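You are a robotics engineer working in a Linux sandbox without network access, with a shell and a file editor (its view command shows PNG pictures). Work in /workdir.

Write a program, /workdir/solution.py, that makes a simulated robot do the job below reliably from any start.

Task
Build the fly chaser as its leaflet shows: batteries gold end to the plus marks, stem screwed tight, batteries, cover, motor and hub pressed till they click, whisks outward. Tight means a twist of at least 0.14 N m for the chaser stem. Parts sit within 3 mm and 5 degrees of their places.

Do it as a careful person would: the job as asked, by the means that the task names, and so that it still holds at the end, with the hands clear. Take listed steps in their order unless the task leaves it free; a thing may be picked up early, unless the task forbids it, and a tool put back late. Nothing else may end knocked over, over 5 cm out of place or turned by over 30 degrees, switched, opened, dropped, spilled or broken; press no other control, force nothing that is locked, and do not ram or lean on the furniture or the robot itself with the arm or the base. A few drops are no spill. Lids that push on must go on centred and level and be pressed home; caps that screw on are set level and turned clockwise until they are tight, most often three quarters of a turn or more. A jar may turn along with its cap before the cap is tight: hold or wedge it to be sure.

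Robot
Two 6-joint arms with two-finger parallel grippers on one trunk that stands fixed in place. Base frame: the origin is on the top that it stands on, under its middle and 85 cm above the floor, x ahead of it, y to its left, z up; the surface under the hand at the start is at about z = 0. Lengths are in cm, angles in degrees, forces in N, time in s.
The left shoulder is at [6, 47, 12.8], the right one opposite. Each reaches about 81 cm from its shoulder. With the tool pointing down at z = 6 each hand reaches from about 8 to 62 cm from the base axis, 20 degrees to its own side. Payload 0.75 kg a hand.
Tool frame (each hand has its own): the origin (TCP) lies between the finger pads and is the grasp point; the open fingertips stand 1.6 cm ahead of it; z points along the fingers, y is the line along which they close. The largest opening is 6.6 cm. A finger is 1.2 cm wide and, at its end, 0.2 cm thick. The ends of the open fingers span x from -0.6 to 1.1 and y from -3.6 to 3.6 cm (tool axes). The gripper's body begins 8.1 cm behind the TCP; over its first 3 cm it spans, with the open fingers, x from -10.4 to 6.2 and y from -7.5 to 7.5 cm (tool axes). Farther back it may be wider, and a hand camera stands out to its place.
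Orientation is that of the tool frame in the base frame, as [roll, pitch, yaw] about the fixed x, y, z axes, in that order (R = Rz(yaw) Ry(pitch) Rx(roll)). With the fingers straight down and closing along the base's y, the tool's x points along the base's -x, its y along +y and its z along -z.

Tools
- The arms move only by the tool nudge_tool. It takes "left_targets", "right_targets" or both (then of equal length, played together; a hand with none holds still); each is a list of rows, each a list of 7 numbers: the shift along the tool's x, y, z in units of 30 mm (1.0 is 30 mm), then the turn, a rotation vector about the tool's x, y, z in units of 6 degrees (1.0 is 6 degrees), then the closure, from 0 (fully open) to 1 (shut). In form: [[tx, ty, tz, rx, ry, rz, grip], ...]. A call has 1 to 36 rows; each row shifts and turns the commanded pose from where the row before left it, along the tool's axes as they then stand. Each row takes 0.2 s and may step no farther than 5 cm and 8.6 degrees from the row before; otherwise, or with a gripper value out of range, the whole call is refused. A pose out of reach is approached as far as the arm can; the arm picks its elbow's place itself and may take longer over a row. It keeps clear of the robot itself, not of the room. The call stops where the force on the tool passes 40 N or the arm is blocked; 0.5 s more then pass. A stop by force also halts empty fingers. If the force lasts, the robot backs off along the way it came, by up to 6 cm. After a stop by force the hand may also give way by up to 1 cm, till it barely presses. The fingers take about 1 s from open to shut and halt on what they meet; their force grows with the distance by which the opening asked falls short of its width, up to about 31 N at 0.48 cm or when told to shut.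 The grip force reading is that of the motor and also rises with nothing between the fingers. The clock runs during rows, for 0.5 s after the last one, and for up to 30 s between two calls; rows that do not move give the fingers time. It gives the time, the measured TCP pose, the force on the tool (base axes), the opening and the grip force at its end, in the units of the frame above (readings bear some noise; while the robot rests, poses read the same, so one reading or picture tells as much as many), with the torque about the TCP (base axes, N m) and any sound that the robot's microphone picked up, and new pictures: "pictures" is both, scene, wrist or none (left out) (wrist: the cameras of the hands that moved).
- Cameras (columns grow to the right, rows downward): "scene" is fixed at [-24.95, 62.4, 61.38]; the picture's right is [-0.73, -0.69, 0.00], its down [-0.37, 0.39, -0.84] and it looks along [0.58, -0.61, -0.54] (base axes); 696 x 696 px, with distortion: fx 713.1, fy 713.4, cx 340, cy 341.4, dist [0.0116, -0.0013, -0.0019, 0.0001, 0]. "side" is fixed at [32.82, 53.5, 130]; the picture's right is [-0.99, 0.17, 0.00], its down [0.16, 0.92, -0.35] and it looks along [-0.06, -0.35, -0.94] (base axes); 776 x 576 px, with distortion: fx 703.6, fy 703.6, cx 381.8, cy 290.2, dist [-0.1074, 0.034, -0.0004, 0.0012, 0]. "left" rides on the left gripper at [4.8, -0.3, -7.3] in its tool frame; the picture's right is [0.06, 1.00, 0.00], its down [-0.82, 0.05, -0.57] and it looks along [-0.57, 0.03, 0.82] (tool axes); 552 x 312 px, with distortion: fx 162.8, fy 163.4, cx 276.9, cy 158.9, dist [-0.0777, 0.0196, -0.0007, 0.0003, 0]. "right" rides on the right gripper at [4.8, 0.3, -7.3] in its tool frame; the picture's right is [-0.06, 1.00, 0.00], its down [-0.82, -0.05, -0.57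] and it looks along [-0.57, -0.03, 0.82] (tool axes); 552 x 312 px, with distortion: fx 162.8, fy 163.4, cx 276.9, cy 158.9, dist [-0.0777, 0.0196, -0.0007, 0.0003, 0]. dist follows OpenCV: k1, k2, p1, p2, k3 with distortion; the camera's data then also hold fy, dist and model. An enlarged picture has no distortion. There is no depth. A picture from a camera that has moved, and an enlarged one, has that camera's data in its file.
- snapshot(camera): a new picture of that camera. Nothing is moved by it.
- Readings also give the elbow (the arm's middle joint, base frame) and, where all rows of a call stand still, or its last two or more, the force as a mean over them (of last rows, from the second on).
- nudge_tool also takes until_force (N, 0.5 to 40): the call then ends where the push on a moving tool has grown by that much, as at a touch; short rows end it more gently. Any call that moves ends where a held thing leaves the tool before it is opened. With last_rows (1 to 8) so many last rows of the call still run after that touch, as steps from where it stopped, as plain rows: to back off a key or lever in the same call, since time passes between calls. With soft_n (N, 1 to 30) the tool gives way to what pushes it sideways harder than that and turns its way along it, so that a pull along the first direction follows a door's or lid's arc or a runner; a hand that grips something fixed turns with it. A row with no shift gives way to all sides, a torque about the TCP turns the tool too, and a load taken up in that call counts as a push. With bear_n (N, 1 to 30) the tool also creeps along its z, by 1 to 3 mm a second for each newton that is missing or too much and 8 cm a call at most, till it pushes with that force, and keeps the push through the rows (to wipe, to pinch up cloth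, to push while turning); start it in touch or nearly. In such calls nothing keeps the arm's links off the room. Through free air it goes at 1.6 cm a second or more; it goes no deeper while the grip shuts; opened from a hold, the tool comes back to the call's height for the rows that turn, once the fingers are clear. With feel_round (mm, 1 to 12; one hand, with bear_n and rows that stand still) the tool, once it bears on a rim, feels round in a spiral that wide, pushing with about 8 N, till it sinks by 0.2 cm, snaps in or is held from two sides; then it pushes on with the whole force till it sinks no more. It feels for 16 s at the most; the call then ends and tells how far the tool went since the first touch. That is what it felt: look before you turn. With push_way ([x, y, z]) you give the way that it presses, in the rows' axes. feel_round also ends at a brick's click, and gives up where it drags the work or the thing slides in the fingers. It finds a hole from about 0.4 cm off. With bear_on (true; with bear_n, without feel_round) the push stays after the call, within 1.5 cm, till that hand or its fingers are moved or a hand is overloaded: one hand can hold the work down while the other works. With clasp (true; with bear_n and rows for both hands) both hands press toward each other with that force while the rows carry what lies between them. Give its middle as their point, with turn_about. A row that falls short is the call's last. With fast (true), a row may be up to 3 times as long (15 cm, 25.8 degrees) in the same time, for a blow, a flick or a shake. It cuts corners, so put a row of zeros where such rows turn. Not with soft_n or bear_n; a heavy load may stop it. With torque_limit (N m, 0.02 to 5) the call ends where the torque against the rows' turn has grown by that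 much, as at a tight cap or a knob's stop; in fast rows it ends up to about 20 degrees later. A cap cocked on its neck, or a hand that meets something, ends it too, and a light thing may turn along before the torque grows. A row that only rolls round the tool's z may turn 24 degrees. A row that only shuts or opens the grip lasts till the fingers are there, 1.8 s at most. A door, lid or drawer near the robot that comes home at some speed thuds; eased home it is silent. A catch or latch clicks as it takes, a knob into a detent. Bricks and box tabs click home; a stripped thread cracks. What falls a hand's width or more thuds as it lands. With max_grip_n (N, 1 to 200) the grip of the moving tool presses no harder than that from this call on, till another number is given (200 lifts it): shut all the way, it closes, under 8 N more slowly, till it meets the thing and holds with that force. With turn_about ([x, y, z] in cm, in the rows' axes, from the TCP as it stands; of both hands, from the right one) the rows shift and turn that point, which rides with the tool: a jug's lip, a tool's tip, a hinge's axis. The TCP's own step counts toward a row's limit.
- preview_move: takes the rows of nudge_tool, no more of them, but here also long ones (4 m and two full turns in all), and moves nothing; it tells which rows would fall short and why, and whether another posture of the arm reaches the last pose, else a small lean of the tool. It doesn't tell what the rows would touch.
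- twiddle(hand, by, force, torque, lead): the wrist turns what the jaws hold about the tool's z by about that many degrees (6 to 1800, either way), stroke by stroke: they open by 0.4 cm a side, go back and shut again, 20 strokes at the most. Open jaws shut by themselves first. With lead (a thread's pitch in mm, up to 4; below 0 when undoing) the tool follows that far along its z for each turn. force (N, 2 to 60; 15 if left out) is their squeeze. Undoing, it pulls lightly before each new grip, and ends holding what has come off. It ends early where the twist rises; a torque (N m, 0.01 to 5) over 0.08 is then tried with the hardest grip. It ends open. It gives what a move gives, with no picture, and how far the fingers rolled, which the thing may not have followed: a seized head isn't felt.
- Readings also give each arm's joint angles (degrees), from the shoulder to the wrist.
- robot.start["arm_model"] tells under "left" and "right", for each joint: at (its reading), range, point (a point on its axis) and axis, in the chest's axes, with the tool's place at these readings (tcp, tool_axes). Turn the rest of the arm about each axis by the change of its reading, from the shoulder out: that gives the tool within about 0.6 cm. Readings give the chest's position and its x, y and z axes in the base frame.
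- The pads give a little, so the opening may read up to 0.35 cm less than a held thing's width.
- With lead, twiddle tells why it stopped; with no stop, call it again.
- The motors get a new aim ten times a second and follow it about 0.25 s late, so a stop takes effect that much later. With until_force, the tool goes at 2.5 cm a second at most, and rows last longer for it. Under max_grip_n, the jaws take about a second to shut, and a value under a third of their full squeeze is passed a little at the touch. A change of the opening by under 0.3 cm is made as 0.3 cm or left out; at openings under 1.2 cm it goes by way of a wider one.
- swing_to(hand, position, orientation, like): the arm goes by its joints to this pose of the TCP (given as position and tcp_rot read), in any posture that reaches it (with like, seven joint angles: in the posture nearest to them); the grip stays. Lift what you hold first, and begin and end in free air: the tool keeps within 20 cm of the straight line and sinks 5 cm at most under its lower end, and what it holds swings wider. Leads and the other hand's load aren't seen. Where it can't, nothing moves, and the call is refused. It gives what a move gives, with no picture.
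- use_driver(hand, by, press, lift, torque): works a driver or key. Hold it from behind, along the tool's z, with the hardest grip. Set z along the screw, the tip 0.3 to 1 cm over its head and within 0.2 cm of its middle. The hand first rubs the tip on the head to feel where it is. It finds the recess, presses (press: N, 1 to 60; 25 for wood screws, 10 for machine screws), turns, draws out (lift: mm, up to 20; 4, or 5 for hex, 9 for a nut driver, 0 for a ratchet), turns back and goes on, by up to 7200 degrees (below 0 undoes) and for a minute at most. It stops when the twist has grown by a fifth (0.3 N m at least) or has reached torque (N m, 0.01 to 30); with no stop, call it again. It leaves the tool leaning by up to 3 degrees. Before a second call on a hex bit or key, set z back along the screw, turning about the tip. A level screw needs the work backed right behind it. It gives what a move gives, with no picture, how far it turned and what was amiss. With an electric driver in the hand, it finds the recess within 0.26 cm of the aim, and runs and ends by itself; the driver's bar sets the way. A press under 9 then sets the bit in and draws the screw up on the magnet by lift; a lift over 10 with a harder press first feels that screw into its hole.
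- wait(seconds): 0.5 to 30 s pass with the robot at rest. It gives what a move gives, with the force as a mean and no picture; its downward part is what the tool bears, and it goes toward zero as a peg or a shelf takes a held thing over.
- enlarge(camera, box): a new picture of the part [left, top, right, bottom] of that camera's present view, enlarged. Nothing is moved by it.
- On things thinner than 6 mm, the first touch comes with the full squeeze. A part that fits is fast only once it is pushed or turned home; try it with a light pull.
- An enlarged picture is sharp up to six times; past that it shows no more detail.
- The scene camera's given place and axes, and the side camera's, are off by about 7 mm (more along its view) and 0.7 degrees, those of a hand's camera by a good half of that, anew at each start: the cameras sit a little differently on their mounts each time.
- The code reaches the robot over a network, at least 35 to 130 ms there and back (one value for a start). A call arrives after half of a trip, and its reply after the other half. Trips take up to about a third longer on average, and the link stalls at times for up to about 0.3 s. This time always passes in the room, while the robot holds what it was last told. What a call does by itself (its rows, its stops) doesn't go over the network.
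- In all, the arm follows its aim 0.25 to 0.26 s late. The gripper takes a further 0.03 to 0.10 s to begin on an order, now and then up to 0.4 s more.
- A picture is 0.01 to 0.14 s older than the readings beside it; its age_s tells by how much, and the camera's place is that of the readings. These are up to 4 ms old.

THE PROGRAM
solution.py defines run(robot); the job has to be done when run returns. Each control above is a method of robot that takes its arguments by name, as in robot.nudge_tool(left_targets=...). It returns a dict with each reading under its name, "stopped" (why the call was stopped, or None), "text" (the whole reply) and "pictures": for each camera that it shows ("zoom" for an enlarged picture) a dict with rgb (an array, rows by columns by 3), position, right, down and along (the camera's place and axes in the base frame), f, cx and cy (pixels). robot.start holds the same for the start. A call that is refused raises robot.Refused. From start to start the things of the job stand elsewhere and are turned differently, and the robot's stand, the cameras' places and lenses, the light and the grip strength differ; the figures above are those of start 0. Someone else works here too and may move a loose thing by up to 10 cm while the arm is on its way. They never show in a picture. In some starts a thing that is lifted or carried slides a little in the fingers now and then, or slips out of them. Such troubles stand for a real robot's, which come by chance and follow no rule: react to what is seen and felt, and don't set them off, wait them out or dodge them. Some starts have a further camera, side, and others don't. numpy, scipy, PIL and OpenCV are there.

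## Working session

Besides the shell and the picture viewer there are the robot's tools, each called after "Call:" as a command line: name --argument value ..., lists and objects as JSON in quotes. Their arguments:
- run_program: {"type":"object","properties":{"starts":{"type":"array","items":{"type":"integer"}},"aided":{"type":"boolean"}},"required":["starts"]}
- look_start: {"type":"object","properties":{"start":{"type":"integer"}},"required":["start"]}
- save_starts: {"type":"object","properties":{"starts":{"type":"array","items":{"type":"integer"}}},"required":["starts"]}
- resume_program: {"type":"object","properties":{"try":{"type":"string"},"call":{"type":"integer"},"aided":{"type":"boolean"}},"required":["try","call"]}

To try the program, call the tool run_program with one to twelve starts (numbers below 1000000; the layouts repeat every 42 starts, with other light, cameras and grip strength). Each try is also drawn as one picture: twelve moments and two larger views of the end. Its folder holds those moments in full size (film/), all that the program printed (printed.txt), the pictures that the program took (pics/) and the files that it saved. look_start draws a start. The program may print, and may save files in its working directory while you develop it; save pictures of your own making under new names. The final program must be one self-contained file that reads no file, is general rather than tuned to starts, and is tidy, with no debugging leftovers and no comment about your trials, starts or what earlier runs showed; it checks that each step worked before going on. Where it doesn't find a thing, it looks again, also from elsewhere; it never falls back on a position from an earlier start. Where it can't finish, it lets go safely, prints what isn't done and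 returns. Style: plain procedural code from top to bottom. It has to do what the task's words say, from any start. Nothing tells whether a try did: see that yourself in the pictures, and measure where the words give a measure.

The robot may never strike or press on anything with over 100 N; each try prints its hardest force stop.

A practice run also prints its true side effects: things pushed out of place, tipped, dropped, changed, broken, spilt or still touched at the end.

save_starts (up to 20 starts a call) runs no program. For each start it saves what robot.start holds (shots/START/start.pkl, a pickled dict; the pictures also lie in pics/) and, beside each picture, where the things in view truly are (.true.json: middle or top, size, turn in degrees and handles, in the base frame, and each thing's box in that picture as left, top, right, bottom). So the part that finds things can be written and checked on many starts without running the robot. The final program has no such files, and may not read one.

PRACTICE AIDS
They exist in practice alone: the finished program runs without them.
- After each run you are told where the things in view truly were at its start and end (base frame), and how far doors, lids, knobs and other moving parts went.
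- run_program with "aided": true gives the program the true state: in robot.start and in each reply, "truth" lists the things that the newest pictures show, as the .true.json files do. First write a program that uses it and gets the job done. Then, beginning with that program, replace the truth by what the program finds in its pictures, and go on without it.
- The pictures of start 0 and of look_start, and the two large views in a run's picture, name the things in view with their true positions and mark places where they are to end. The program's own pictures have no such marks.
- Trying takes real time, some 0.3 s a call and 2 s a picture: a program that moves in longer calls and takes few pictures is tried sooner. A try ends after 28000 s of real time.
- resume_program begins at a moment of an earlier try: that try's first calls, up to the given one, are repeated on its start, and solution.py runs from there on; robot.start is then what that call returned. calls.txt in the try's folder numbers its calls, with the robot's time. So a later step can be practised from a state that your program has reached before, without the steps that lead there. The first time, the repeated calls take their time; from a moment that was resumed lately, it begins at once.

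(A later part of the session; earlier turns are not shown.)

```bash
cd /workdir; wc -l src/*.py dev/*.py; cat src/a_math.py src/b_shapes.py
```

```text
    80 src/a_math.py
   140 src/b_shapes.py
   259 src/c_fit.py
   121 src/d_arm.py
   283 src/e_move.py
   167 src/f_look.py
   148 src/g_find.py
   106 src/h_room.py
   245 src/i_grasp.py
   202 src/j_hold.py
   176 src/j_seat.py
   197 src/k_job.py
    12 dev/aim.py
    14 dev/at.py
    15 dev/c1.py
    15 dev/c2.py
    19 dev/c3.py
    15 dev/c4.py
    21 dev/cal1.py
    30 dev/cal2.py
    27 dev/cal3.py
    17 dev/crop.py
    13 dev/fr1.py
     2 dev/full.py
     6 dev/g1.py
    41 dev/g2.py
    11 dev/holder.py
     5 dev/jr.py
    18 dev/jumps.py
    99 dev/k0.py
   155 dev/lib.py
     3 dev/lp.py
     6 dev/lp2.py
     7 dev/m.py
    33 dev/m_base.py
    55 dev/m_finger.py
    62 dev/m_parts.py
    47 dev/m_room.py
    35 dev/m_whisk.py
    17 dev/mont.py
     2 dev/off.py
     7 dev/p1.py
    14 dev/pl.py
     5 dev/r1.py
     8 dev/replay.py
    18 dev/sag.py
    81 dev/shapes_p.py
     8 dev/show.py
    27 dev/stiff.py
     3 dev/sub.py
     8 dev/t.py
    23 dev/t1.py
    20 dev/tab.py
    22 dev/tab2.py
     7 dev/tru.py
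     4 dev/tw.py
     9 dev/v.py
    17 dev/why.py
    24 dev/world.py
  3231 total
from contextlib import suppress
from itertools import islice, product

import cv2
import numpy as np
from numpy.linalg import inv
from scipy.sparse.csgraph import dijkstra
from scipy.spatial import ConvexHull
from scipy.spatial.distance import cdist
from scipy.spatial.transform import Rotation

# ---------------------------------------------------------------------------
# Poses are 4 x 4 matrices; lengths are in cm and angles in degrees.
# ---------------------------------------------------------------------------

X, Y, Z = np.eye(3)


def rot(vector):
    return cv2.Rodrigues(np.radians(np.asarray(vector, float)))[0]


def rotvec(R):
    return np.degrees(Rotation.from_matrix(R[:3, :3]).as_rotvec())


def pose(R=None, p=(0, 0, 0)):
    T = np.eye(4)
    if R is not None:
        T[:3, :3] = R
    T[:3, 3] = p
    return T


def shift(*p):
    return pose(None, np.ravel(p))


def turn(vector):
    return pose(rot(vector))


def apply(T, points):
    return np.asarray(points, float) @ T[:3, :3].T + T[:3, 3]


def norm(v):
    return np.linalg.norm(v, axis=-1)


def unit(v):
    return np.asarray(v, float) / (norm(v)[..., None] + 1e-12)


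def angle(a, b):
    return np.degrees(np.arccos(np.clip(unit(a) @ unit(b), -1, 1)))


def heading(v):
    return np.degrees(np.arctan2(v[1], v[0]))


def frames(x, z):
    """The rotation, or the stack of them, with this z axis whose x axis is nearest to x."""
    z = unit(z)
    y = unit(np.cross(z, x))
    return np.stack(np.broadcast_arrays(np.cross(y, z), y, z), -1)


def gap(A, B):
    """The shift and the turn, in world axes, that take pose A to pose B."""
    return np.r_[B[:3, 3] - A[:3, 3], rotvec(B[:3, :3] @ A[:3, :3].T)]


def moved(T, step):
    return pose(rot(step[3:]) @ T[:3, :3], T[:3, 3] + step[:3])


def ramp(v, low, high):
    return np.clip((v - low) / (high - low), 0, 1)


# ---------------------------------------------------------------------------
# Shapes: sets of painted convex solids.  Parts are drawn as they sit in the finished chaser.
# ---------------------------------------------------------------------------

NOTHING, HIDDEN, TEAL, RED, PINK, BLUE, GOLD, BLACK, WHITE, WOOD, HOLE, STEEL, GREEN, PAINTS = range(14)
PLAIN = (TEAL, RED, PINK, BLUE, BLACK, GREEN)
BOTH = (-1, 1)


def box(x, y, z, fillet=0.0):
    """The corners of a box; a single number stands for the span from minus it to it."""
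    x, y, z = ((-v, v) if np.isscalar(v) else v for v in (x, y, z))
    corners = np.array([(a, b, c) for a in x for b in y for c in z], float)
    if not fillet:
        return corners
    signs = np.sign(corners - corners.mean(0))
    ways = unit([w for w in np.ndindex(3, 3, 3) if max(w) == 2 and sum(w) != 3])
    return (corners[:, None] + fillet * signs[:, None] * (ways - 1)).reshape(-1, 3)


def lathe(profile, at=(0, 0), n=32):
    """The corners of a round solid about z, from pairs of radius and height."""
    a = np.arange(n) * 2 * np.pi / n
    return np.array([(at[0] + r * c, at[1] + r * s, z) for r, z in profile for c, s in zip(np.cos(a), np.sin(a))])


def along_x(corners):
    return corners[:, [2, 0, 1]]


def make_shape(solids):
    points, edges, sides, planes, balls = [], [], [], [], []
    for paint, corners in solids:
        hull = ConvexHull(corners)
        face, k = np.nonzero(hull.neighbors > np.arange(len(hull.neighbors))[:, None])
        normals = hull.equations[np.c_[face, hull.neighbors[face, k]], :3]
        bent = np.sum(normals[:, 0] * normals[:, 1], 1) < 0.99999
        edges.append(hull.simplices[face[:, None], (k[:, None] + [1, 2]) % 3][bent] + sum(map(len, points)))
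        sides.append(normals[bent])
        points.append(corners)
        planes.append(np.unique(hull.equations.round(5), axis=0).astype(np.float32))
        middle = (corners.min(0) + corners.max(0)) / 2
        balls.append([*middle, norm(corners - middle).max()])
    bounds = np.array([(corners.min(0), corners.max(0)) for corners in points], np.float32)
    points, edges, sides = map(np.concatenate, (points, edges, sides))
    skin = np.linspace(*points[edges.T], 16).reshape(-1, 3)
    skin = skin[np.unique(np.floor(skin / 1.1), axis=0, return_index=True)[1]]
    return dict(solids=solids, points=points, edges=edges, sides=sides, planes=planes, skin=np.c_[skin, np.full(len(skin), 0.3)],
                sharp=np.sum(sides[:, 0] * sides[:, 1], 1) < 0.75, balls=np.array(balls), bounds=bounds,
                paint=np.array([paint for paint, _ in solids]))


HOLDER_X, CELL_Y, STUD_X, DECK_Z, BOARD_Z = -3.0, 1.61, 4.68, 2.19, 0.8
SOCKET_X = 1.99


def base_solids():
    deck, stud = DECK_Z, (STUD_X, 0)
    solids = [(TEAL, box(7.3, 4.48, (0, deck), 0.26)),
              (BLACK, box((-6.3, 0.3), 2.71, (deck - 0.1, deck + 0.01))),
              (BLACK, lathe([(1.41, deck), (1.41, 2.44), (1.36, 2.49)], stud)),
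              (STEEL, lathe([(0.375, 2.49), (0.375, 3.73), (0.275, 3.85)], stud, 16))]
    for j in BOTH:
        y = j * CELL_Y
        solids += [(BLACK, box((HOLDER_X + j * 3.13, HOLDER_X + j * 3.41), 3.0, (deck, 4.2))),
                   (GOLD, box((-2.88, -0.36), (y - 0.675, y + 0.675), (deck, deck + 0.02)))]
        for k in BOTH:
            clip = (HOLDER_X + k * 1.5, HOLDER_X + k * 2.1)
            solids += [(BLACK, box((HOLDER_X + k * 1.22, HOLDER_X + k * 3.41), (j * 2.72, j * 3.0), (deck, 4.2))),
                       (BLACK, box(clip, (y - 0.8, y + 0.8), (deck, deck + 0.37))),
                       (STEEL, box((HOLDER_X + k * 2.67, HOLDER_X + k * 3.1), (y - 0.37, y + 0.37), (deck + 0.3, 3.76)))]
            solids += [(BLACK, box(clip, (y + i * 0.8, y + i * 0.95), (deck, deck + 1.2))) for i in BOTH]
    return solids


def hub_solids():
    solids = [(RED, lathe([(0.895, 0), (0.895, 1.59)])), (RED, box(2.0, 0.5, (0, 1.589))),
              (HOLE, lathe([(0.36, -0.005), (0.36, 1.595)], n=16))]
    for k in BOTH:
        solids += [(RED, box((k * 1.27, k * 2.7), 0.72, (0, 1.59))),
                   (HOLE, box((k * SOCKET_X - 0.415, k * SOCKET_X + 0.415), 0.415, (0.4, 1.595)))]
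    return solids


def whisk_solids():
    rim = [(0.8, 0.51), (9.8, 1.39), (13.27, 1.23), (13.75, 1.03), (13.95, 0.55)]
    return [(BLACK, box(0.8, 0.7, (0, 1.6), 0.12)), (BLACK, box(0.4, 0.4, (-1.21, 0.2), 0.1)),
            (PINK, np.array([(x, k * y, z) for x, y in rim for k in BOTH for z in (0.91, 1.09)]))] + [
        (STEEL, lathe([(r, 1.04), (r, 1.1)], (x, 0), 20)) for x, r in ((6.9, 0.59), (9.41, 0.79), (12.12, 0.89))]


def board_solids():
    solids = [(WOOD, box(11.45, 31, (0, BOARD_Z))), (WOOD, box((-2.2, 8.7), (18.15, 18.85), (BOARD_Z, 3.08)))]
    solids += [(WOOD, box((x - 0.68, x + 0.68), (27.37, 28.73), (BOARD_Z, 2.1))) for x in (0.03, 6.52)]
    for y in CRADLES:
        solids += [(WOOD, box((-8.35, -6.35), (y - 0.2, y + 0.2), (BOARD_Z, 1.1)))]
        solids += [(WOOD, box((-7.35 + k * 0.75, -7.35 + k * 1.0), (y - 0.2, y + 0.2), (BOARD_Z, 1.9))) for k in BOTH]
    return solids


def finger_solids(opening, paint):
    """The two fingers in the tool frame: first their wedges, then their heels."""
    wedge = np.array([(x, y, z) for x, z, ys in ((-0.1, 1.55, (0, 0.08)), (0.93, 1.47, (0, 0.08)),
                                                 (-1.78, -3, (0.46, 1.97)), (1.83, -3, (0.46, 1.97))) for y in ys])
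    heel = np.array([(x, y, z) for x, z, out in ((-1.78, -3, 2.0), (1.9, -2.9, 2.3), (2.55, -3.9, 2.6), (2.75, -5, 2.8),
                                                 (1.9, -8, 3.4), (-1.6, -8, 3.2), (-2.7, -5, 2.8)) for y in (0.46, out)])
    return [(tint, (corners + [0, opening / 2, 0]) * [1, k, 1]) for tint, corners in ((paint, wedge), (HIDDEN, heel)) for k in BOTH]


CRADLES = (14.3, 17.9, 23.3, 26.9)
SHAPES = {name: make_shape(solids) for name, solids in dict(
    base=base_solids(),
    battery=[(BLUE, along_x(lathe([(0.64, -2.5), (0.72, -2.42), (0.72, 0.66)], n=24))),
             (GOLD, along_x(lathe([(0.72, 0.66), (0.72, 2.28), (0.64, 2.36)], n=24))),
             (GOLD, along_x(lathe([(0.27, 2.36), (0.27, 2.5)], n=12)))],
    cover=[(WHITE, box(3.75, 3.37, (0, 2.31))), (WHITE, box(2.01, 0.66, (2.0, 3.86), 0.15))],
    stem=[(STEEL, lathe([(1.09, 0), (1.09, 12)])), (HOLE, lathe([(0.44, -0.005), (0.44, 1)], n=16)),
          (STEEL, lathe([(0.595, 12), (0.595, 13.15), (0.54, 13.31), (0.4, 13.4)], n=20))],
    motor=[(TEAL, lathe([(1.63, 0), (1.7, 0.07), (1.7, 2.98)])), (WHITE, lathe([(1.705, 2.98), (1.705, 3.6)])),
           (TEAL, lathe([(1.7, 3.6), (1.7, 4.13), (1.46, 4.48)])), (HOLE, lathe([(0.64, -0.005), (0.64, 1)], n=20)),
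           (STEEL, lathe([(0.25, 4.48), (0.25, 5.53), (0.15, 5.68)], n=12))],
    hub=hub_solids(),
    whisk=whisk_solids(),
    board=board_solids(),
    leaflet=[(WHITE, np.array([(x + d, y, z) for x, z in ((-9.6, 0.75), (4.7, 26.5)) for y in (-21, 21) for d in (0, 0.15)]))],
    scale=[(GREEN, box((-6.9, 8.6), 8.25, (0, 17), 1.0)), (STEEL, box((-8.9, 10.0), 9.9, (19.9, 20.3))),
           (WHITE, along_x(lathe([(7.6, -8.3), (7.6, -6.8)], (0, 8.5))))],
    printer=[(BLACK, box((-9.4, 5.7), 5.9, (0, 7.7), 0.3)), (BLACK, box((-15.7, -9.4), 3.95, (0, 3.05), 0.3)),
             (BLACK, box((-3.75, 5.7), 5.9, (7.7, 10.6), 0.6)), (WHITE, lathe([(1, 7.7), (1, 7.95)], (-7.3, -2.5), 12))],
    table=[(HIDDEN, box(150, 150, (-5, 0)))],
    trunk=[(HIDDEN, lathe([(5.6, 0), (5.6, 8)], n=12)),
           (HIDDEN, np.r_[lathe([(3, 8)], n=8), lathe([(3, 60)], (-18, 0), 8)])] + [
        (HIDDEN, lathe(profile, (6, 47 * k), 12)) for k in BOTH for profile in ([(11, 0), (11, 1)], [(7, 0), (7, 8), (5, 16)])],
).items()}


def make_body(name, T, **more):
    return dict(name=name, shape=SHAPES[name], T=T, **more)
```

```bash
cd /workdir; cat src/c_fit.py src/d_arm.py
```

```text
# ---------------------------------------------------------------------------
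# Fitting the shapes to the edges in pictures
# ---------------------------------------------------------------------------

def project(view, points):
    """Pixels and depths of world points in a view."""
    c = apply(inv(view['T']), points)
    depth = c[..., 2]
    return c[..., :2] / np.maximum(depth, 0.3)[..., None] * view['f'] + view['c'], depth


def rays(view, pixels):
    """World directions through pixels, scaled to a depth of 1."""
    d = (np.asarray(pixels, float) - view['c']) / view['f']
    return np.concatenate([d, np.ones_like(d[..., :1])], -1) @ view['T'][:3, :3].T


def in_picture(view, pixels, margin=0):
    height, width = view['rgb'].shape[:2]
    return ((pixels > margin) & (pixels < [width - 1 - margin, height - 1 - margin])).all(-1)


def likeness(rgb, paint):
    """How well colours suit a paint, from 0 to 1."""
    r, g, b = np.moveaxis(rgb.astype(np.float32), -1, 0)
    top = np.maximum(np.maximum(r, g), b)
    scale = top + 12
    vivid = (top - np.minimum(np.minimum(r, g), b)) / scale
    if paint == TEAL:
        return ramp((np.minimum(g, b) - r) / scale, 0.08, 0.24) * ramp(abs(g - b) / scale, 0.36, 0.22) * ramp(top, 18, 40)
    if paint == RED:
        return ramp((r - g - 1.5 * np.maximum(g - b, 0)) / scale, 0.12, 0.34) * ramp((b - g) / scale, 0.17, 0.08)
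    if paint == PINK:
        return ramp((r - g) / scale, 0.1, 0.26) * ramp((b - g) / scale, 0.02, 0.11) * ramp(top, 25, 55)
    if paint == BLUE:
        return ramp((b - np.maximum(r, g)) / scale, 0.1, 0.3)
    if paint == GOLD:
        return ramp((g - b) / scale, 0.2, 0.42) * ramp((r - g) / scale, -0.05, 0.05) * ramp(top, 25, 60)
    if paint == BLACK:
        return ramp(top, 125, 65) * ramp(vivid * scale, 55, 25)
    if paint == WHITE:
        return ramp(top, 45, 120) * ramp(vivid, 0.42, 0.22)
    if paint == WOOD:
        return ramp((r - b) / scale, 0.1, 0.24) * ramp((g - b) / scale, 0.04, 0.12) * ramp((r - g) / scale, 0.0, 0.07)
    if paint == GREEN:
        return ramp((g - np.maximum(r, b)) / scale, 0.1, 0.25)
    if paint == HOLE:
        return ramp(top, 190, 110)
    return np.full(top.shape, 0.6, np.float32)


def cast(shape, T, origin, directions):
    """Where rays first meet a shape: their depths and the solids that they meet."""
    origin = apply(inv(T), origin)
    directions = (directions @ T[:3, :3]).astype(np.float32)
    depth = np.full(len(directions), np.inf)
    solid = np.full(len(directions), -1)
    facing = np.zeros((len(directions), 3))
    to_balls = shape['balls'][:, :3] - origin
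    along = unit(directions) @ to_balls.T
    near = norm(to_balls) ** 2 - along ** 2 < shape['balls'][:, 3] ** 2
    for k in np.flatnonzero(near.any(0)):
        rows, planes = np.flatnonzero(near[:, k]), shape['planes'][k]
        slope = directions[rows] @ planes[:, :3].T + np.float32(1e-9)
        t = (-planes[:, 3] - planes[:, :3] @ origin).astype(np.float32) / slope
        enter = np.where(slope < 0, t, -np.inf)
        face = enter.argmax(1)
        enter = enter[np.arange(len(rows)), face]
        hit = (enter < np.where(slope > 0, t, np.inf).min(1)) & (enter > 0) & (enter < depth[rows])
        depth[rows[hit]], solid[rows[hit]], facing[rows[hit]] = enter[hit], k, planes[face[hit], :3]
    return depth, solid, facing @ T[:3, :3].T


def cast_all(bodies, origin, directions):
    """Depth, paint and surface normal of what rays meet first among the bodies."""
    depth = np.full(len(directions), np.inf)
    paint = np.full(len(directions), NOTHING)
    facing = np.zeros((len(directions), 3))
    for body in bodies:
        d, solid, n = cast(body['shape'], body['T'], origin, directions)
        hit = d < depth
        depth[hit], paint[hit], facing[hit] = d[hit], body['shape']['paint'][solid[hit]], n[hit]
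    return depth, paint, facing


def outline(view, body, bodies, count):
    """Points on a body's visible edges, with the paints on both sides of them."""
    shape, T, eye = body['shape'], body['T'], view['T'][:3, 3]
    ends = shape['points'][shape['edges']]
    front = np.einsum('ijk,ik->ij', shape['sides'], apply(inv(T), eye) - ends[:, 0]) > 0
    edge = np.flatnonzero((front[:, 0] != front[:, 1]) | (front.all(1) & shape['sharp']))
    px, depth = project(view, apply(T, ends[edge]))
    size = np.array(view['rgb'].shape[1::-1])
    length = norm(np.diff(np.clip(px, 0, size), axis=1)[:, 0]).clip(0, 1e4) * (depth.min(1) > 1)
    full = norm(px[:, 1] - px[:, 0]).clip(0, 4000) * (length > 0)
    spacing = max(length.sum() / count, 2.5)
    marks = np.arange(spacing / 2, full.sum(), spacing)
    which = np.searchsorted(np.cumsum(full), marks)
    part = (np.cumsum(full)[which] - marks) / full[which]
    edge, across = edge[which], unit(px[which, 1] - px[which, 0]) @ [[0, 1], [-1, 0]]
    local = ends[edge, 0] + part[:, None] * (ends[edge, 1] - ends[edge, 0])
    px, depth = project(view, apply(T, local))
    keep = in_picture(view, px, 4)
    edge, part, across, local, px, depth = (a[keep] for a in (edge, part, across, local, px, depth))
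    looks = rays(view, np.concatenate([px, px - 2 * across, px + 2 * across]))
    d, paint, facing = (np.split(a, 3) for a in cast_all(bodies, eye, looks))
    same = paint[1] == paint[2]
    with np.errstate(invalid='ignore'):
        crease = (np.sum(facing[1] * facing[2], 1) < 0.6) | (abs(d[1] - d[2]) > 0.8)
    keep = (d[0] > depth - 0.04) & (~same | (crease & (paint[1] != NOTHING) & (paint[1] != BLACK)))
    keep &= (paint[1] != HIDDEN) & (paint[2] != HIDDEN)
    return dict(edge=edge[keep], part=part[keep], local=local[keep], px=px[keep], across=across[keep],
                paints=np.column_stack(paint[1:])[keep], spacing=spacing)


def edge_scores(view, line, reach):
    """Adds to an outline where, and how clearly, fitting edges lie across it."""
    steps = np.arange(-reach - 4, reach + 5)
    grid = line['px'][:, None] + steps[None, :, None] * line['across'][:, None]
    along = (line['across'] @ [[0, 1], [-1, 0]])[:, None]
    colour = sum(cv2.remap(view['rgb'], (grid + k * along).astype(np.float32), None, cv2.INTER_LINEAR,
                           borderMode=cv2.BORDER_REPLICATE) for k in (-1, 0, 1)) / 3
    change = norm(colour[:, 2:] - colour[:, :-2])
    before, here, after = change[:, 2:-4], change[:, 3:-3], change[:, 4:-2]
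    sides = (colour[:, 1:-7] + colour[:, 2:-6]) / 2, (colour[:, 6:-2] + colour[:, 7:-1]) / 2
    score = (here > before) * (here >= after) * here ** 2 / (here ** 2 + (6 + 0.05 * norm(colour[:, 4:-4])) ** 2)
    for k in (0, 1):
        own, other = line['paints'][:, k], line['paints'][:, 1 - k]
        for paint in np.unique(own[own != NOTHING]):
            rows = own == paint
            score[rows] *= 0.03 + 0.97 * likeness(sides[k][rows], paint)
            rows &= (other != paint) & (other != HOLE)
            score[rows] *= 1 - (0.85 if paint in PLAIN else 0.3) * likeness(sides[1 - k][rows], paint)
    score[line['paints'][:, 0] == line['paints'][:, 1]] *= 0.5
    line['score'] = score
    line['offset'] = steps[4:-4] + np.clip(0.5 * (after - before) / (2 * here - before - after + 1e-6), -0.5, 0.5)


def pull(view, body, line, blur):
    """How far each outline point is from the picture's edge, and how sure that is."""
    world = apply(body['T'], line['local'])
    px, depth = project(view, world)
    off = line['offset'] - np.sum((px - line['px']) * line['across'], 1)[:, None]
    weight = line['score'] * np.exp(-0.5 * (off / blur) ** 2)
    weight *= weight / (weight.max(1, keepdims=True) + 1e-9)
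    total = weight.sum(1)
    slope = np.column_stack([line['across'] * view['f'], -np.sum(line['across'] * (px - view['c']), 1)])
    slope = slope / np.maximum(depth, 1)[:, None] @ view['T'][:3, :3].T
    return (weight * off).sum(1) / (total + 1e-9), total / (total + 0.25), slope, world


def spread(shift_cm, turn_deg, R=np.eye(3)):
    """The information matrix of a pose that is known to so many cm and degrees along the axes of R."""
    both = np.kron(np.eye(2), R)
    return both @ np.diag(np.r_[np.ones(3) * shift_cm, np.ones(3) * turn_deg] ** -2.0) @ both.T


def fit(views, bodies, reach=12, rigs=(), count=260):
    """Moves the bodies that have an 'info', and the rigs that carry the views, till edges and shapes agree.

    Bodies with 'used' take part, the others only hide things.  Each used body gets a 'match' from 0 to 1."""
    used = [b for b in bodies if b.get('used', 'info' in b)]
    free = [b for b in bodies if 'info' in b] + list(rigs)
    slot = {id(node): slice(6 * k, 6 * k + 6) for k, node in enumerate(free)}
    priors = [node.get('prior', node['T']) for node in free]
    mounts = [inv(v['rig']['T']) @ v['T'] if id(v.get('rig')) in slot else None for v in views]
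    lines, H = [], np.zeros((6 * len(free),) * 2)
    for width in [w for w in (reach, reach // 2) if w > 7] + [6, 4]:
        lines = [(v, b, outline(v, b, bodies + v.get('hiders', []), count)) for v in views for b in used]
        lines = [entry for entry in lines if len(entry[2]['px']) > 3]
        for view, body, line in lines:
            edge_scores(view, line, width)
        for blur in np.geomspace(width / 2, max(width / 6, 0.9), 5 if free else 0):
            H, push = np.zeros((6 * len(free),) * 2), np.zeros(6 * len(free))
            for view, body, line in lines:
                error, weight, slope, world = pull(view, body, line, blur)
                J = np.zeros((len(error), len(push)))
                for node, sign in ((body, 1), (view.get('rig'), -1)):
                    if id(node) in slot:
                        J[:, slot[id(node)]] = sign * np.c_[slope, np.radians(np.cross(world - node['T'][:3, 3], slope))]
                weight = weight / (0.6 * blur) ** 2 / np.sqrt(max(weight.sum() / 12, 1))
                H += J.T @ (J * weight[:, None])
                push += J.T @ (error * weight)
            for node, prior in zip(free, priors):
                H[slot[id(node)], slot[id(node)]] += node['info']
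                push[slot[id(node)]] += node['info'] @ gap(node['T'], prior)
            step = np.linalg.solve(H, push)
            for node in free:
                node['T'] = moved(node['T'], step[slot[id(node)]])
            for view, mount in zip(views, mounts):
                if mount is not None:
                    view['T'] = view['rig']['T'] @ mount
    for body in used:
        sure = [pull(v, b, line, 1.2)[1] for v, b, line in lines if b is body]
        body['seen'] = sum(map(len, sure))
        body['proof'] = sum((pull(v, b, line, 1.2)[1] - 0.33).sum() * line['spacing'] for v, b, line in lines if b is body)
        body['match'] = np.mean(np.concatenate(sure)) / 0.8 if sure else 0.0
    for node in free:
        node['cov'] = inv(H)[slot[id(node)], slot[id(node)]]
    return lines


def sight_map(view, bodies):
    """Which pixels are not covered by the fingers or by these bodies."""
    height, width = view['rgb'].shape[:2]
    grid = np.mgrid[2:width:5, 2:height:5].T
    depth = cast_all(bodies + view.get('hiders', []), view['T'][:3, 3], rays(view, grid.reshape(-1, 2)))[0]
    free = cv2.erode(np.isinf(depth).reshape(grid.shape[:2]).astype(np.uint8), np.ones((3, 3)))
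    return np.pad(cv2.resize(free, (width - 2, height - 2), interpolation=cv2.INTER_NEAREST), 1)


def nearness_maps(view, radius):
    """For each pixel, whether each paint, and an edge of each of 8 directions, is near."""
    if radius not in view['maps']:
        dx, dy = (cv2.Sobel(view['rgb'], cv2.CV_32F, *d, scale=0.25) for d in ((1, 0), (0, 1)))
        xx, xy, yy = (dx * dx).sum(2), (dx * dy).sum(2), (dy * dy).sum(2)
        power = np.hypot(xx - yy, 2 * xy)
        strength = power / (power + (7 + 0.05 * norm(view['rgb'])) ** 2)
        bins = np.arctan2(2 * xy, xx - yy) * 4 / np.pi
        layers = [likeness(view['rgb'], paint) for paint in range(PAINTS)]
        layers += [strength * (abs((bins - k + 4) % 8 - 4) < 0.8) for k in range(8)]
        disc = cv2.getStructuringElement(cv2.MORPH_ELLIPSE, (2 * radius + 1,) * 2)
        layers = np.array([cv2.blur(cv2.dilate((255 * layer).astype(np.uint8), disc), (radius | 1,) * 2) for layer in layers])
        layers[[NOTHING, HIDDEN, STEEL, HOLE]] = 255
        view['maps'][radius] = layers
    return view['maps'][radius]


def disc_of(radius, step, plane=(X, Y)):
    grid = np.mgrid[-radius:radius + step / 2:step, -radius:radius + step / 2:step].reshape(2, -1).T
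    return grid[norm(grid) <= radius + step / 2] @ np.array(plane)


def search(views, shape, poses, shifts, slack=0.35):
    """Tries a shape at these poses, each with all the shifts.  Returns the best score and shifted pose for each."""
    found = []
    for T in poses:
        body, total, count = dict(shape=shape, T=T), np.zeros(len(shifts)), np.full(len(shifts), 10.0)
        for view in views:
            line = outline(view, body, [body], 60)
            if len(line['px']) < 5:
                continue
            points = apply(inv(view['T']) @ T, line['local']).astype(np.float32)
            maps = nearness_maps(view, 2 ** int(np.clip(np.log2(slack * view['f'] / np.median(points[:, 2])) + 0.5, 0, 4)))
            x, y, z = points.T[:, :, None] + (shifts @ view['T'][:3, :3]).T[:, None].astype(np.float32)
            _, height, width = maps.shape
            zoom = np.float32(view['f']) / np.maximum(z, 1)
            cell = (y * zoom + np.float32(view['c'][1] + 0.5)).clip(0, height - 1).astype(np.int32) * width
            cell += (x * zoom + np.float32(view['c'][0] + 0.5)).clip(0, width - 1).astype(np.int32)
            bins = PAINTS + np.rint(np.arctan2(*line['across'].T[::-1]) * 8 / np.pi).astype(int) % 8
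            edge, left, right = (maps.take(cell + (layer * height * width)[:, None]) for layer in (bins, *line['paints'].T))
            shown = view['open'].take(cell)
            total += ((edge * shown).astype(np.float32) * left * right).sum(0) / 255 ** 3
            count += 0.25 * len(cell) + 0.75 * shown.sum(0)
        best = np.argmax(total / count)
        found.append((total[best] / count[best], shift(shifts[best]) @ T))
    return found


# ---------------------------------------------------------------------------
# The arms: kinematics and clearance
# ---------------------------------------------------------------------------

HANDS = ('left', 'right')
OTHER = dict(left='right', right='left')
SHOULDER = dict(left=np.array([6, 47, 12.8]), right=np.array([6, -47, 12.8]))
SIGNS = dict(left=np.array([-1, 1, 1, -1, 1, -1]), right=np.ones(6))
LOWEST, HIGHEST = np.array([-175, -104, 2, -175, -105, -175]), np.array([175, 70, 178, 175, 126, 175])
UPPER_ARM, FOREARM, HAND_LENGTH = np.array([5.955, 0, 30]), 30.0, 19.98
MOUNTS = dict(left=pose(rot([-28.05, -26.48, 83.54]), (4.77, -0.27, -7.37)),
              right=pose(rot([-26.78, -28.58, 90.17]), (4.8, 0.27, -7.37)))
FULL_OPENING = 6.6


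def hinge(axis, degrees):
    """Turns about the axis with this number, as a stack of poses."""
    i, j = (axis + 1) % 3, (axis + 2) % 3
    T = np.zeros(np.shape(degrees) + (4, 4)) + np.eye(4)
    T[..., i, i] = T[..., j, j] = np.cos(np.radians(degrees))
    T[..., j, i] = np.sin(np.radians(degrees))
    T[..., i, j] = -T[..., j, i]
    return T


def links(hand, joints):
    """The poses of upper arm, forearm and tool, for one set of joint angles or many."""
    a = np.moveaxis(joints * SIGNS[hand], -1, 0)
    upper = shift(SHOULDER[hand]) @ hinge(2, a[0]) @ hinge(1, a[1])
    fore = upper @ shift(UPPER_ARM) @ hinge(1, a[2])
    return upper, fore, fore @ shift(FOREARM * Z) @ hinge(2, a[3]) @ hinge(1, a[4]) @ hinge(2, a[5]) @ shift(HAND_LENGTH * Z)


def tool_at(hand, joints):
    return links(hand, joints)[2]


def joints_for(hand, T, near=None):
    """Joint angles for tool poses, with the wrist least twisted or nearest to a posture; nan where out of reach."""
    x, y, z = np.moveaxis(T[..., :3, 3] - HAND_LENGTH * T[..., :3, 2] - SHOULDER[hand], -1, 0)
    upper, kink = norm(UPPER_ARM), np.arctan2(UPPER_ARM[0], UPPER_ARM[2])
    cos = (x ** 2 + y ** 2 + z ** 2 - upper ** 2 - FOREARM ** 2) / (2 * upper * FOREARM)
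    bend = np.arccos(np.where(abs(cos) < 1, cos, np.nan))
    lean = np.arctan2(np.hypot(x, y), z) - np.arctan2(FOREARM * np.sin(bend), upper + FOREARM * cos)
    arm = np.degrees([np.arctan2(y, x), lean - kink, bend + kink])
    M = hinge(1, -arm[1] - arm[2]) @ hinge(2, -arm[0]) @ T
    both = [np.stack([*arm, *np.degrees([np.arctan2(k * M[..., 1, 2], k * M[..., 0, 2]), k * np.arccos(M[..., 2, 2].clip(-1, 1)),
                                         np.arctan2(k * M[..., 2, 1], -k * M[..., 2, 0])])], -1) * SIGNS[hand] for k in BOTH]
    cost = [abs(q[..., 3:4]) if near is None else abs(q - near)[..., 3:5].sum(-1, keepdims=True) for q in both]
    return np.where(cost[0] < cost[1], *both)


def joint_room(joints):
    """Degrees that a posture keeps from the joints' stops and from the straight elbow."""
    room = np.minimum(np.minimum(joints - LOWEST, HIGHEST - joints).min(-1), joints[..., 2] - 22)
    return np.nan_to_num(room, nan=-99)


def ball_row(a, b, radius, count):
    return np.column_stack([np.linspace(a, b, count), np.full(count, radius)])


FINGER_BALLS = np.concatenate([ball_row((x0, y, z), (x1, y, z), r, 4) for x0, x1, y, z, r in (
    (-0.4, 0.85, 0.1, 1.48, 0.1), (-0.4, 0.9, 0.18, 1.0, 0.17), (-0.4, 0.9, 0.3, 0.45, 0.26), (-0.45, 0.9, 0.47, -0.2, 0.36),
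    (-0.6, 0.95, 0.7, -1.0, 0.5), (-0.8, 1.05, 0.97, -2.0, 0.65), (-1.1, 1.4, 1.3, -3.2, 0.85), (-1.6, 1.7, 1.6, -4.8, 1.15),
    (-0.7, 0.7, 1.9, -6.8, 1.4))])
HAND_BALLS = np.concatenate([
    ball_row((-1.0, -6.1, -9.3), (-1.0, 6.1, -9.3), 1.7, 7), ball_row((1.0, -6.1, -9.3), (1.0, 6.1, -9.3), 1.7, 7),
    ball_row((0, 0, -12.2), (0, 0, -20), 3.5, 4), ball_row((3.2, 0, -9), (5, 0, -8), 1.3, 2),
    ball_row((-6.7, -1.2, -12), (-6.7, 1.2, -12), 1.9, 2), ball_row((-8.9, -1.2, -10.8), (-8.9, 1.2, -10.8), 1.9, 2),
    ball_row((-4, 0, -12), (-4, 0, -12), 1.8, 1)])
FOREARM_BALLS = np.concatenate([ball_row((0, 0, 0), (0, 0, 0), 5, 1), ball_row((0, 0, 4), (0, 0, 27), 3.9, 7)])
UPPER_BALLS = ball_row((0, 0, 14), (0, 0, 30), 3.6, 5)
FINGERS = 2 * len(FINGER_BALLS)


def carried(T, balls):
    """Balls, given in the frame of a pose or of a stack of poses, in the world."""
    middles = balls[:, :3] @ np.swapaxes(T[..., :3, :3], -1, -2) + T[..., None, :3, 3]
    return np.concatenate([middles, np.broadcast_to(balls[:, 3:], middles.shape[:-1] + (1,))], -1)


def hand_balls(opening):
    return np.concatenate([(FINGER_BALLS + [0, opening / 2, 0, 0]) * [1, k, 1, 1] for k in BOTH] + [HAND_BALLS])


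def arm_balls(hand, joints, tool_balls):
    """Balls that cover an arm, beginning with those that ride on its tool."""
    upper, fore, tool = links(hand, joints)
    return np.concatenate([carried(tool, tool_balls), carried(fore, FOREARM_BALLS), carried(upper, UPPER_BALLS)], -2)


def off_box(points, low, high):
    out = np.maximum(low - points, points - high)
    return norm(np.maximum(out, 0)) + np.minimum(out.max(-1), 0)


def clearance(balls, bodies, most=4.0):
    """How far each ball is from the bodies, less the leeway that a body asks for."""
    flat = balls.reshape(-1, 4).astype(np.float32)
    room = np.full(len(flat), most, np.float32)
    for body in bodies:
        radii = flat[:, 3] + np.float32(body.get('leeway', 0))
        if 'balls' in body:
            local, middles = flat[:, :3], body['balls'][:, :3]
            rows = np.flatnonzero(off_box(local, middles.min(0) - 5, middles.max(0) + 5) - radii < room)
            apart = cdist(local[rows], middles) - body['balls'][:, 3]
            room[rows] = np.minimum(room[rows], apart.min(1) - radii[rows])
            continue
        bounds = body['shape']['bounds']
        local = apply(inv(body['T']), flat[:, :3]).astype(np.float32)
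        near = np.flatnonzero(off_box(local, bounds[:, 0].min(0), bounds[:, 1].max(0)) - radii < room)
        for (low, high), planes in zip(bounds, body['shape']['planes']) if len(near) else ():
            apart = off_box(local[near], low, high) - radii[near]
            close = apart < room[near]
            rows = near[close]
            outside = (local[rows] @ planes[:, :3].T + planes[:, 3]).max(1) - radii[rows]
            room[rows] = np.minimum(room[rows], np.maximum(apart[close], outside))
    return room.reshape(balls.shape[:-1])
```

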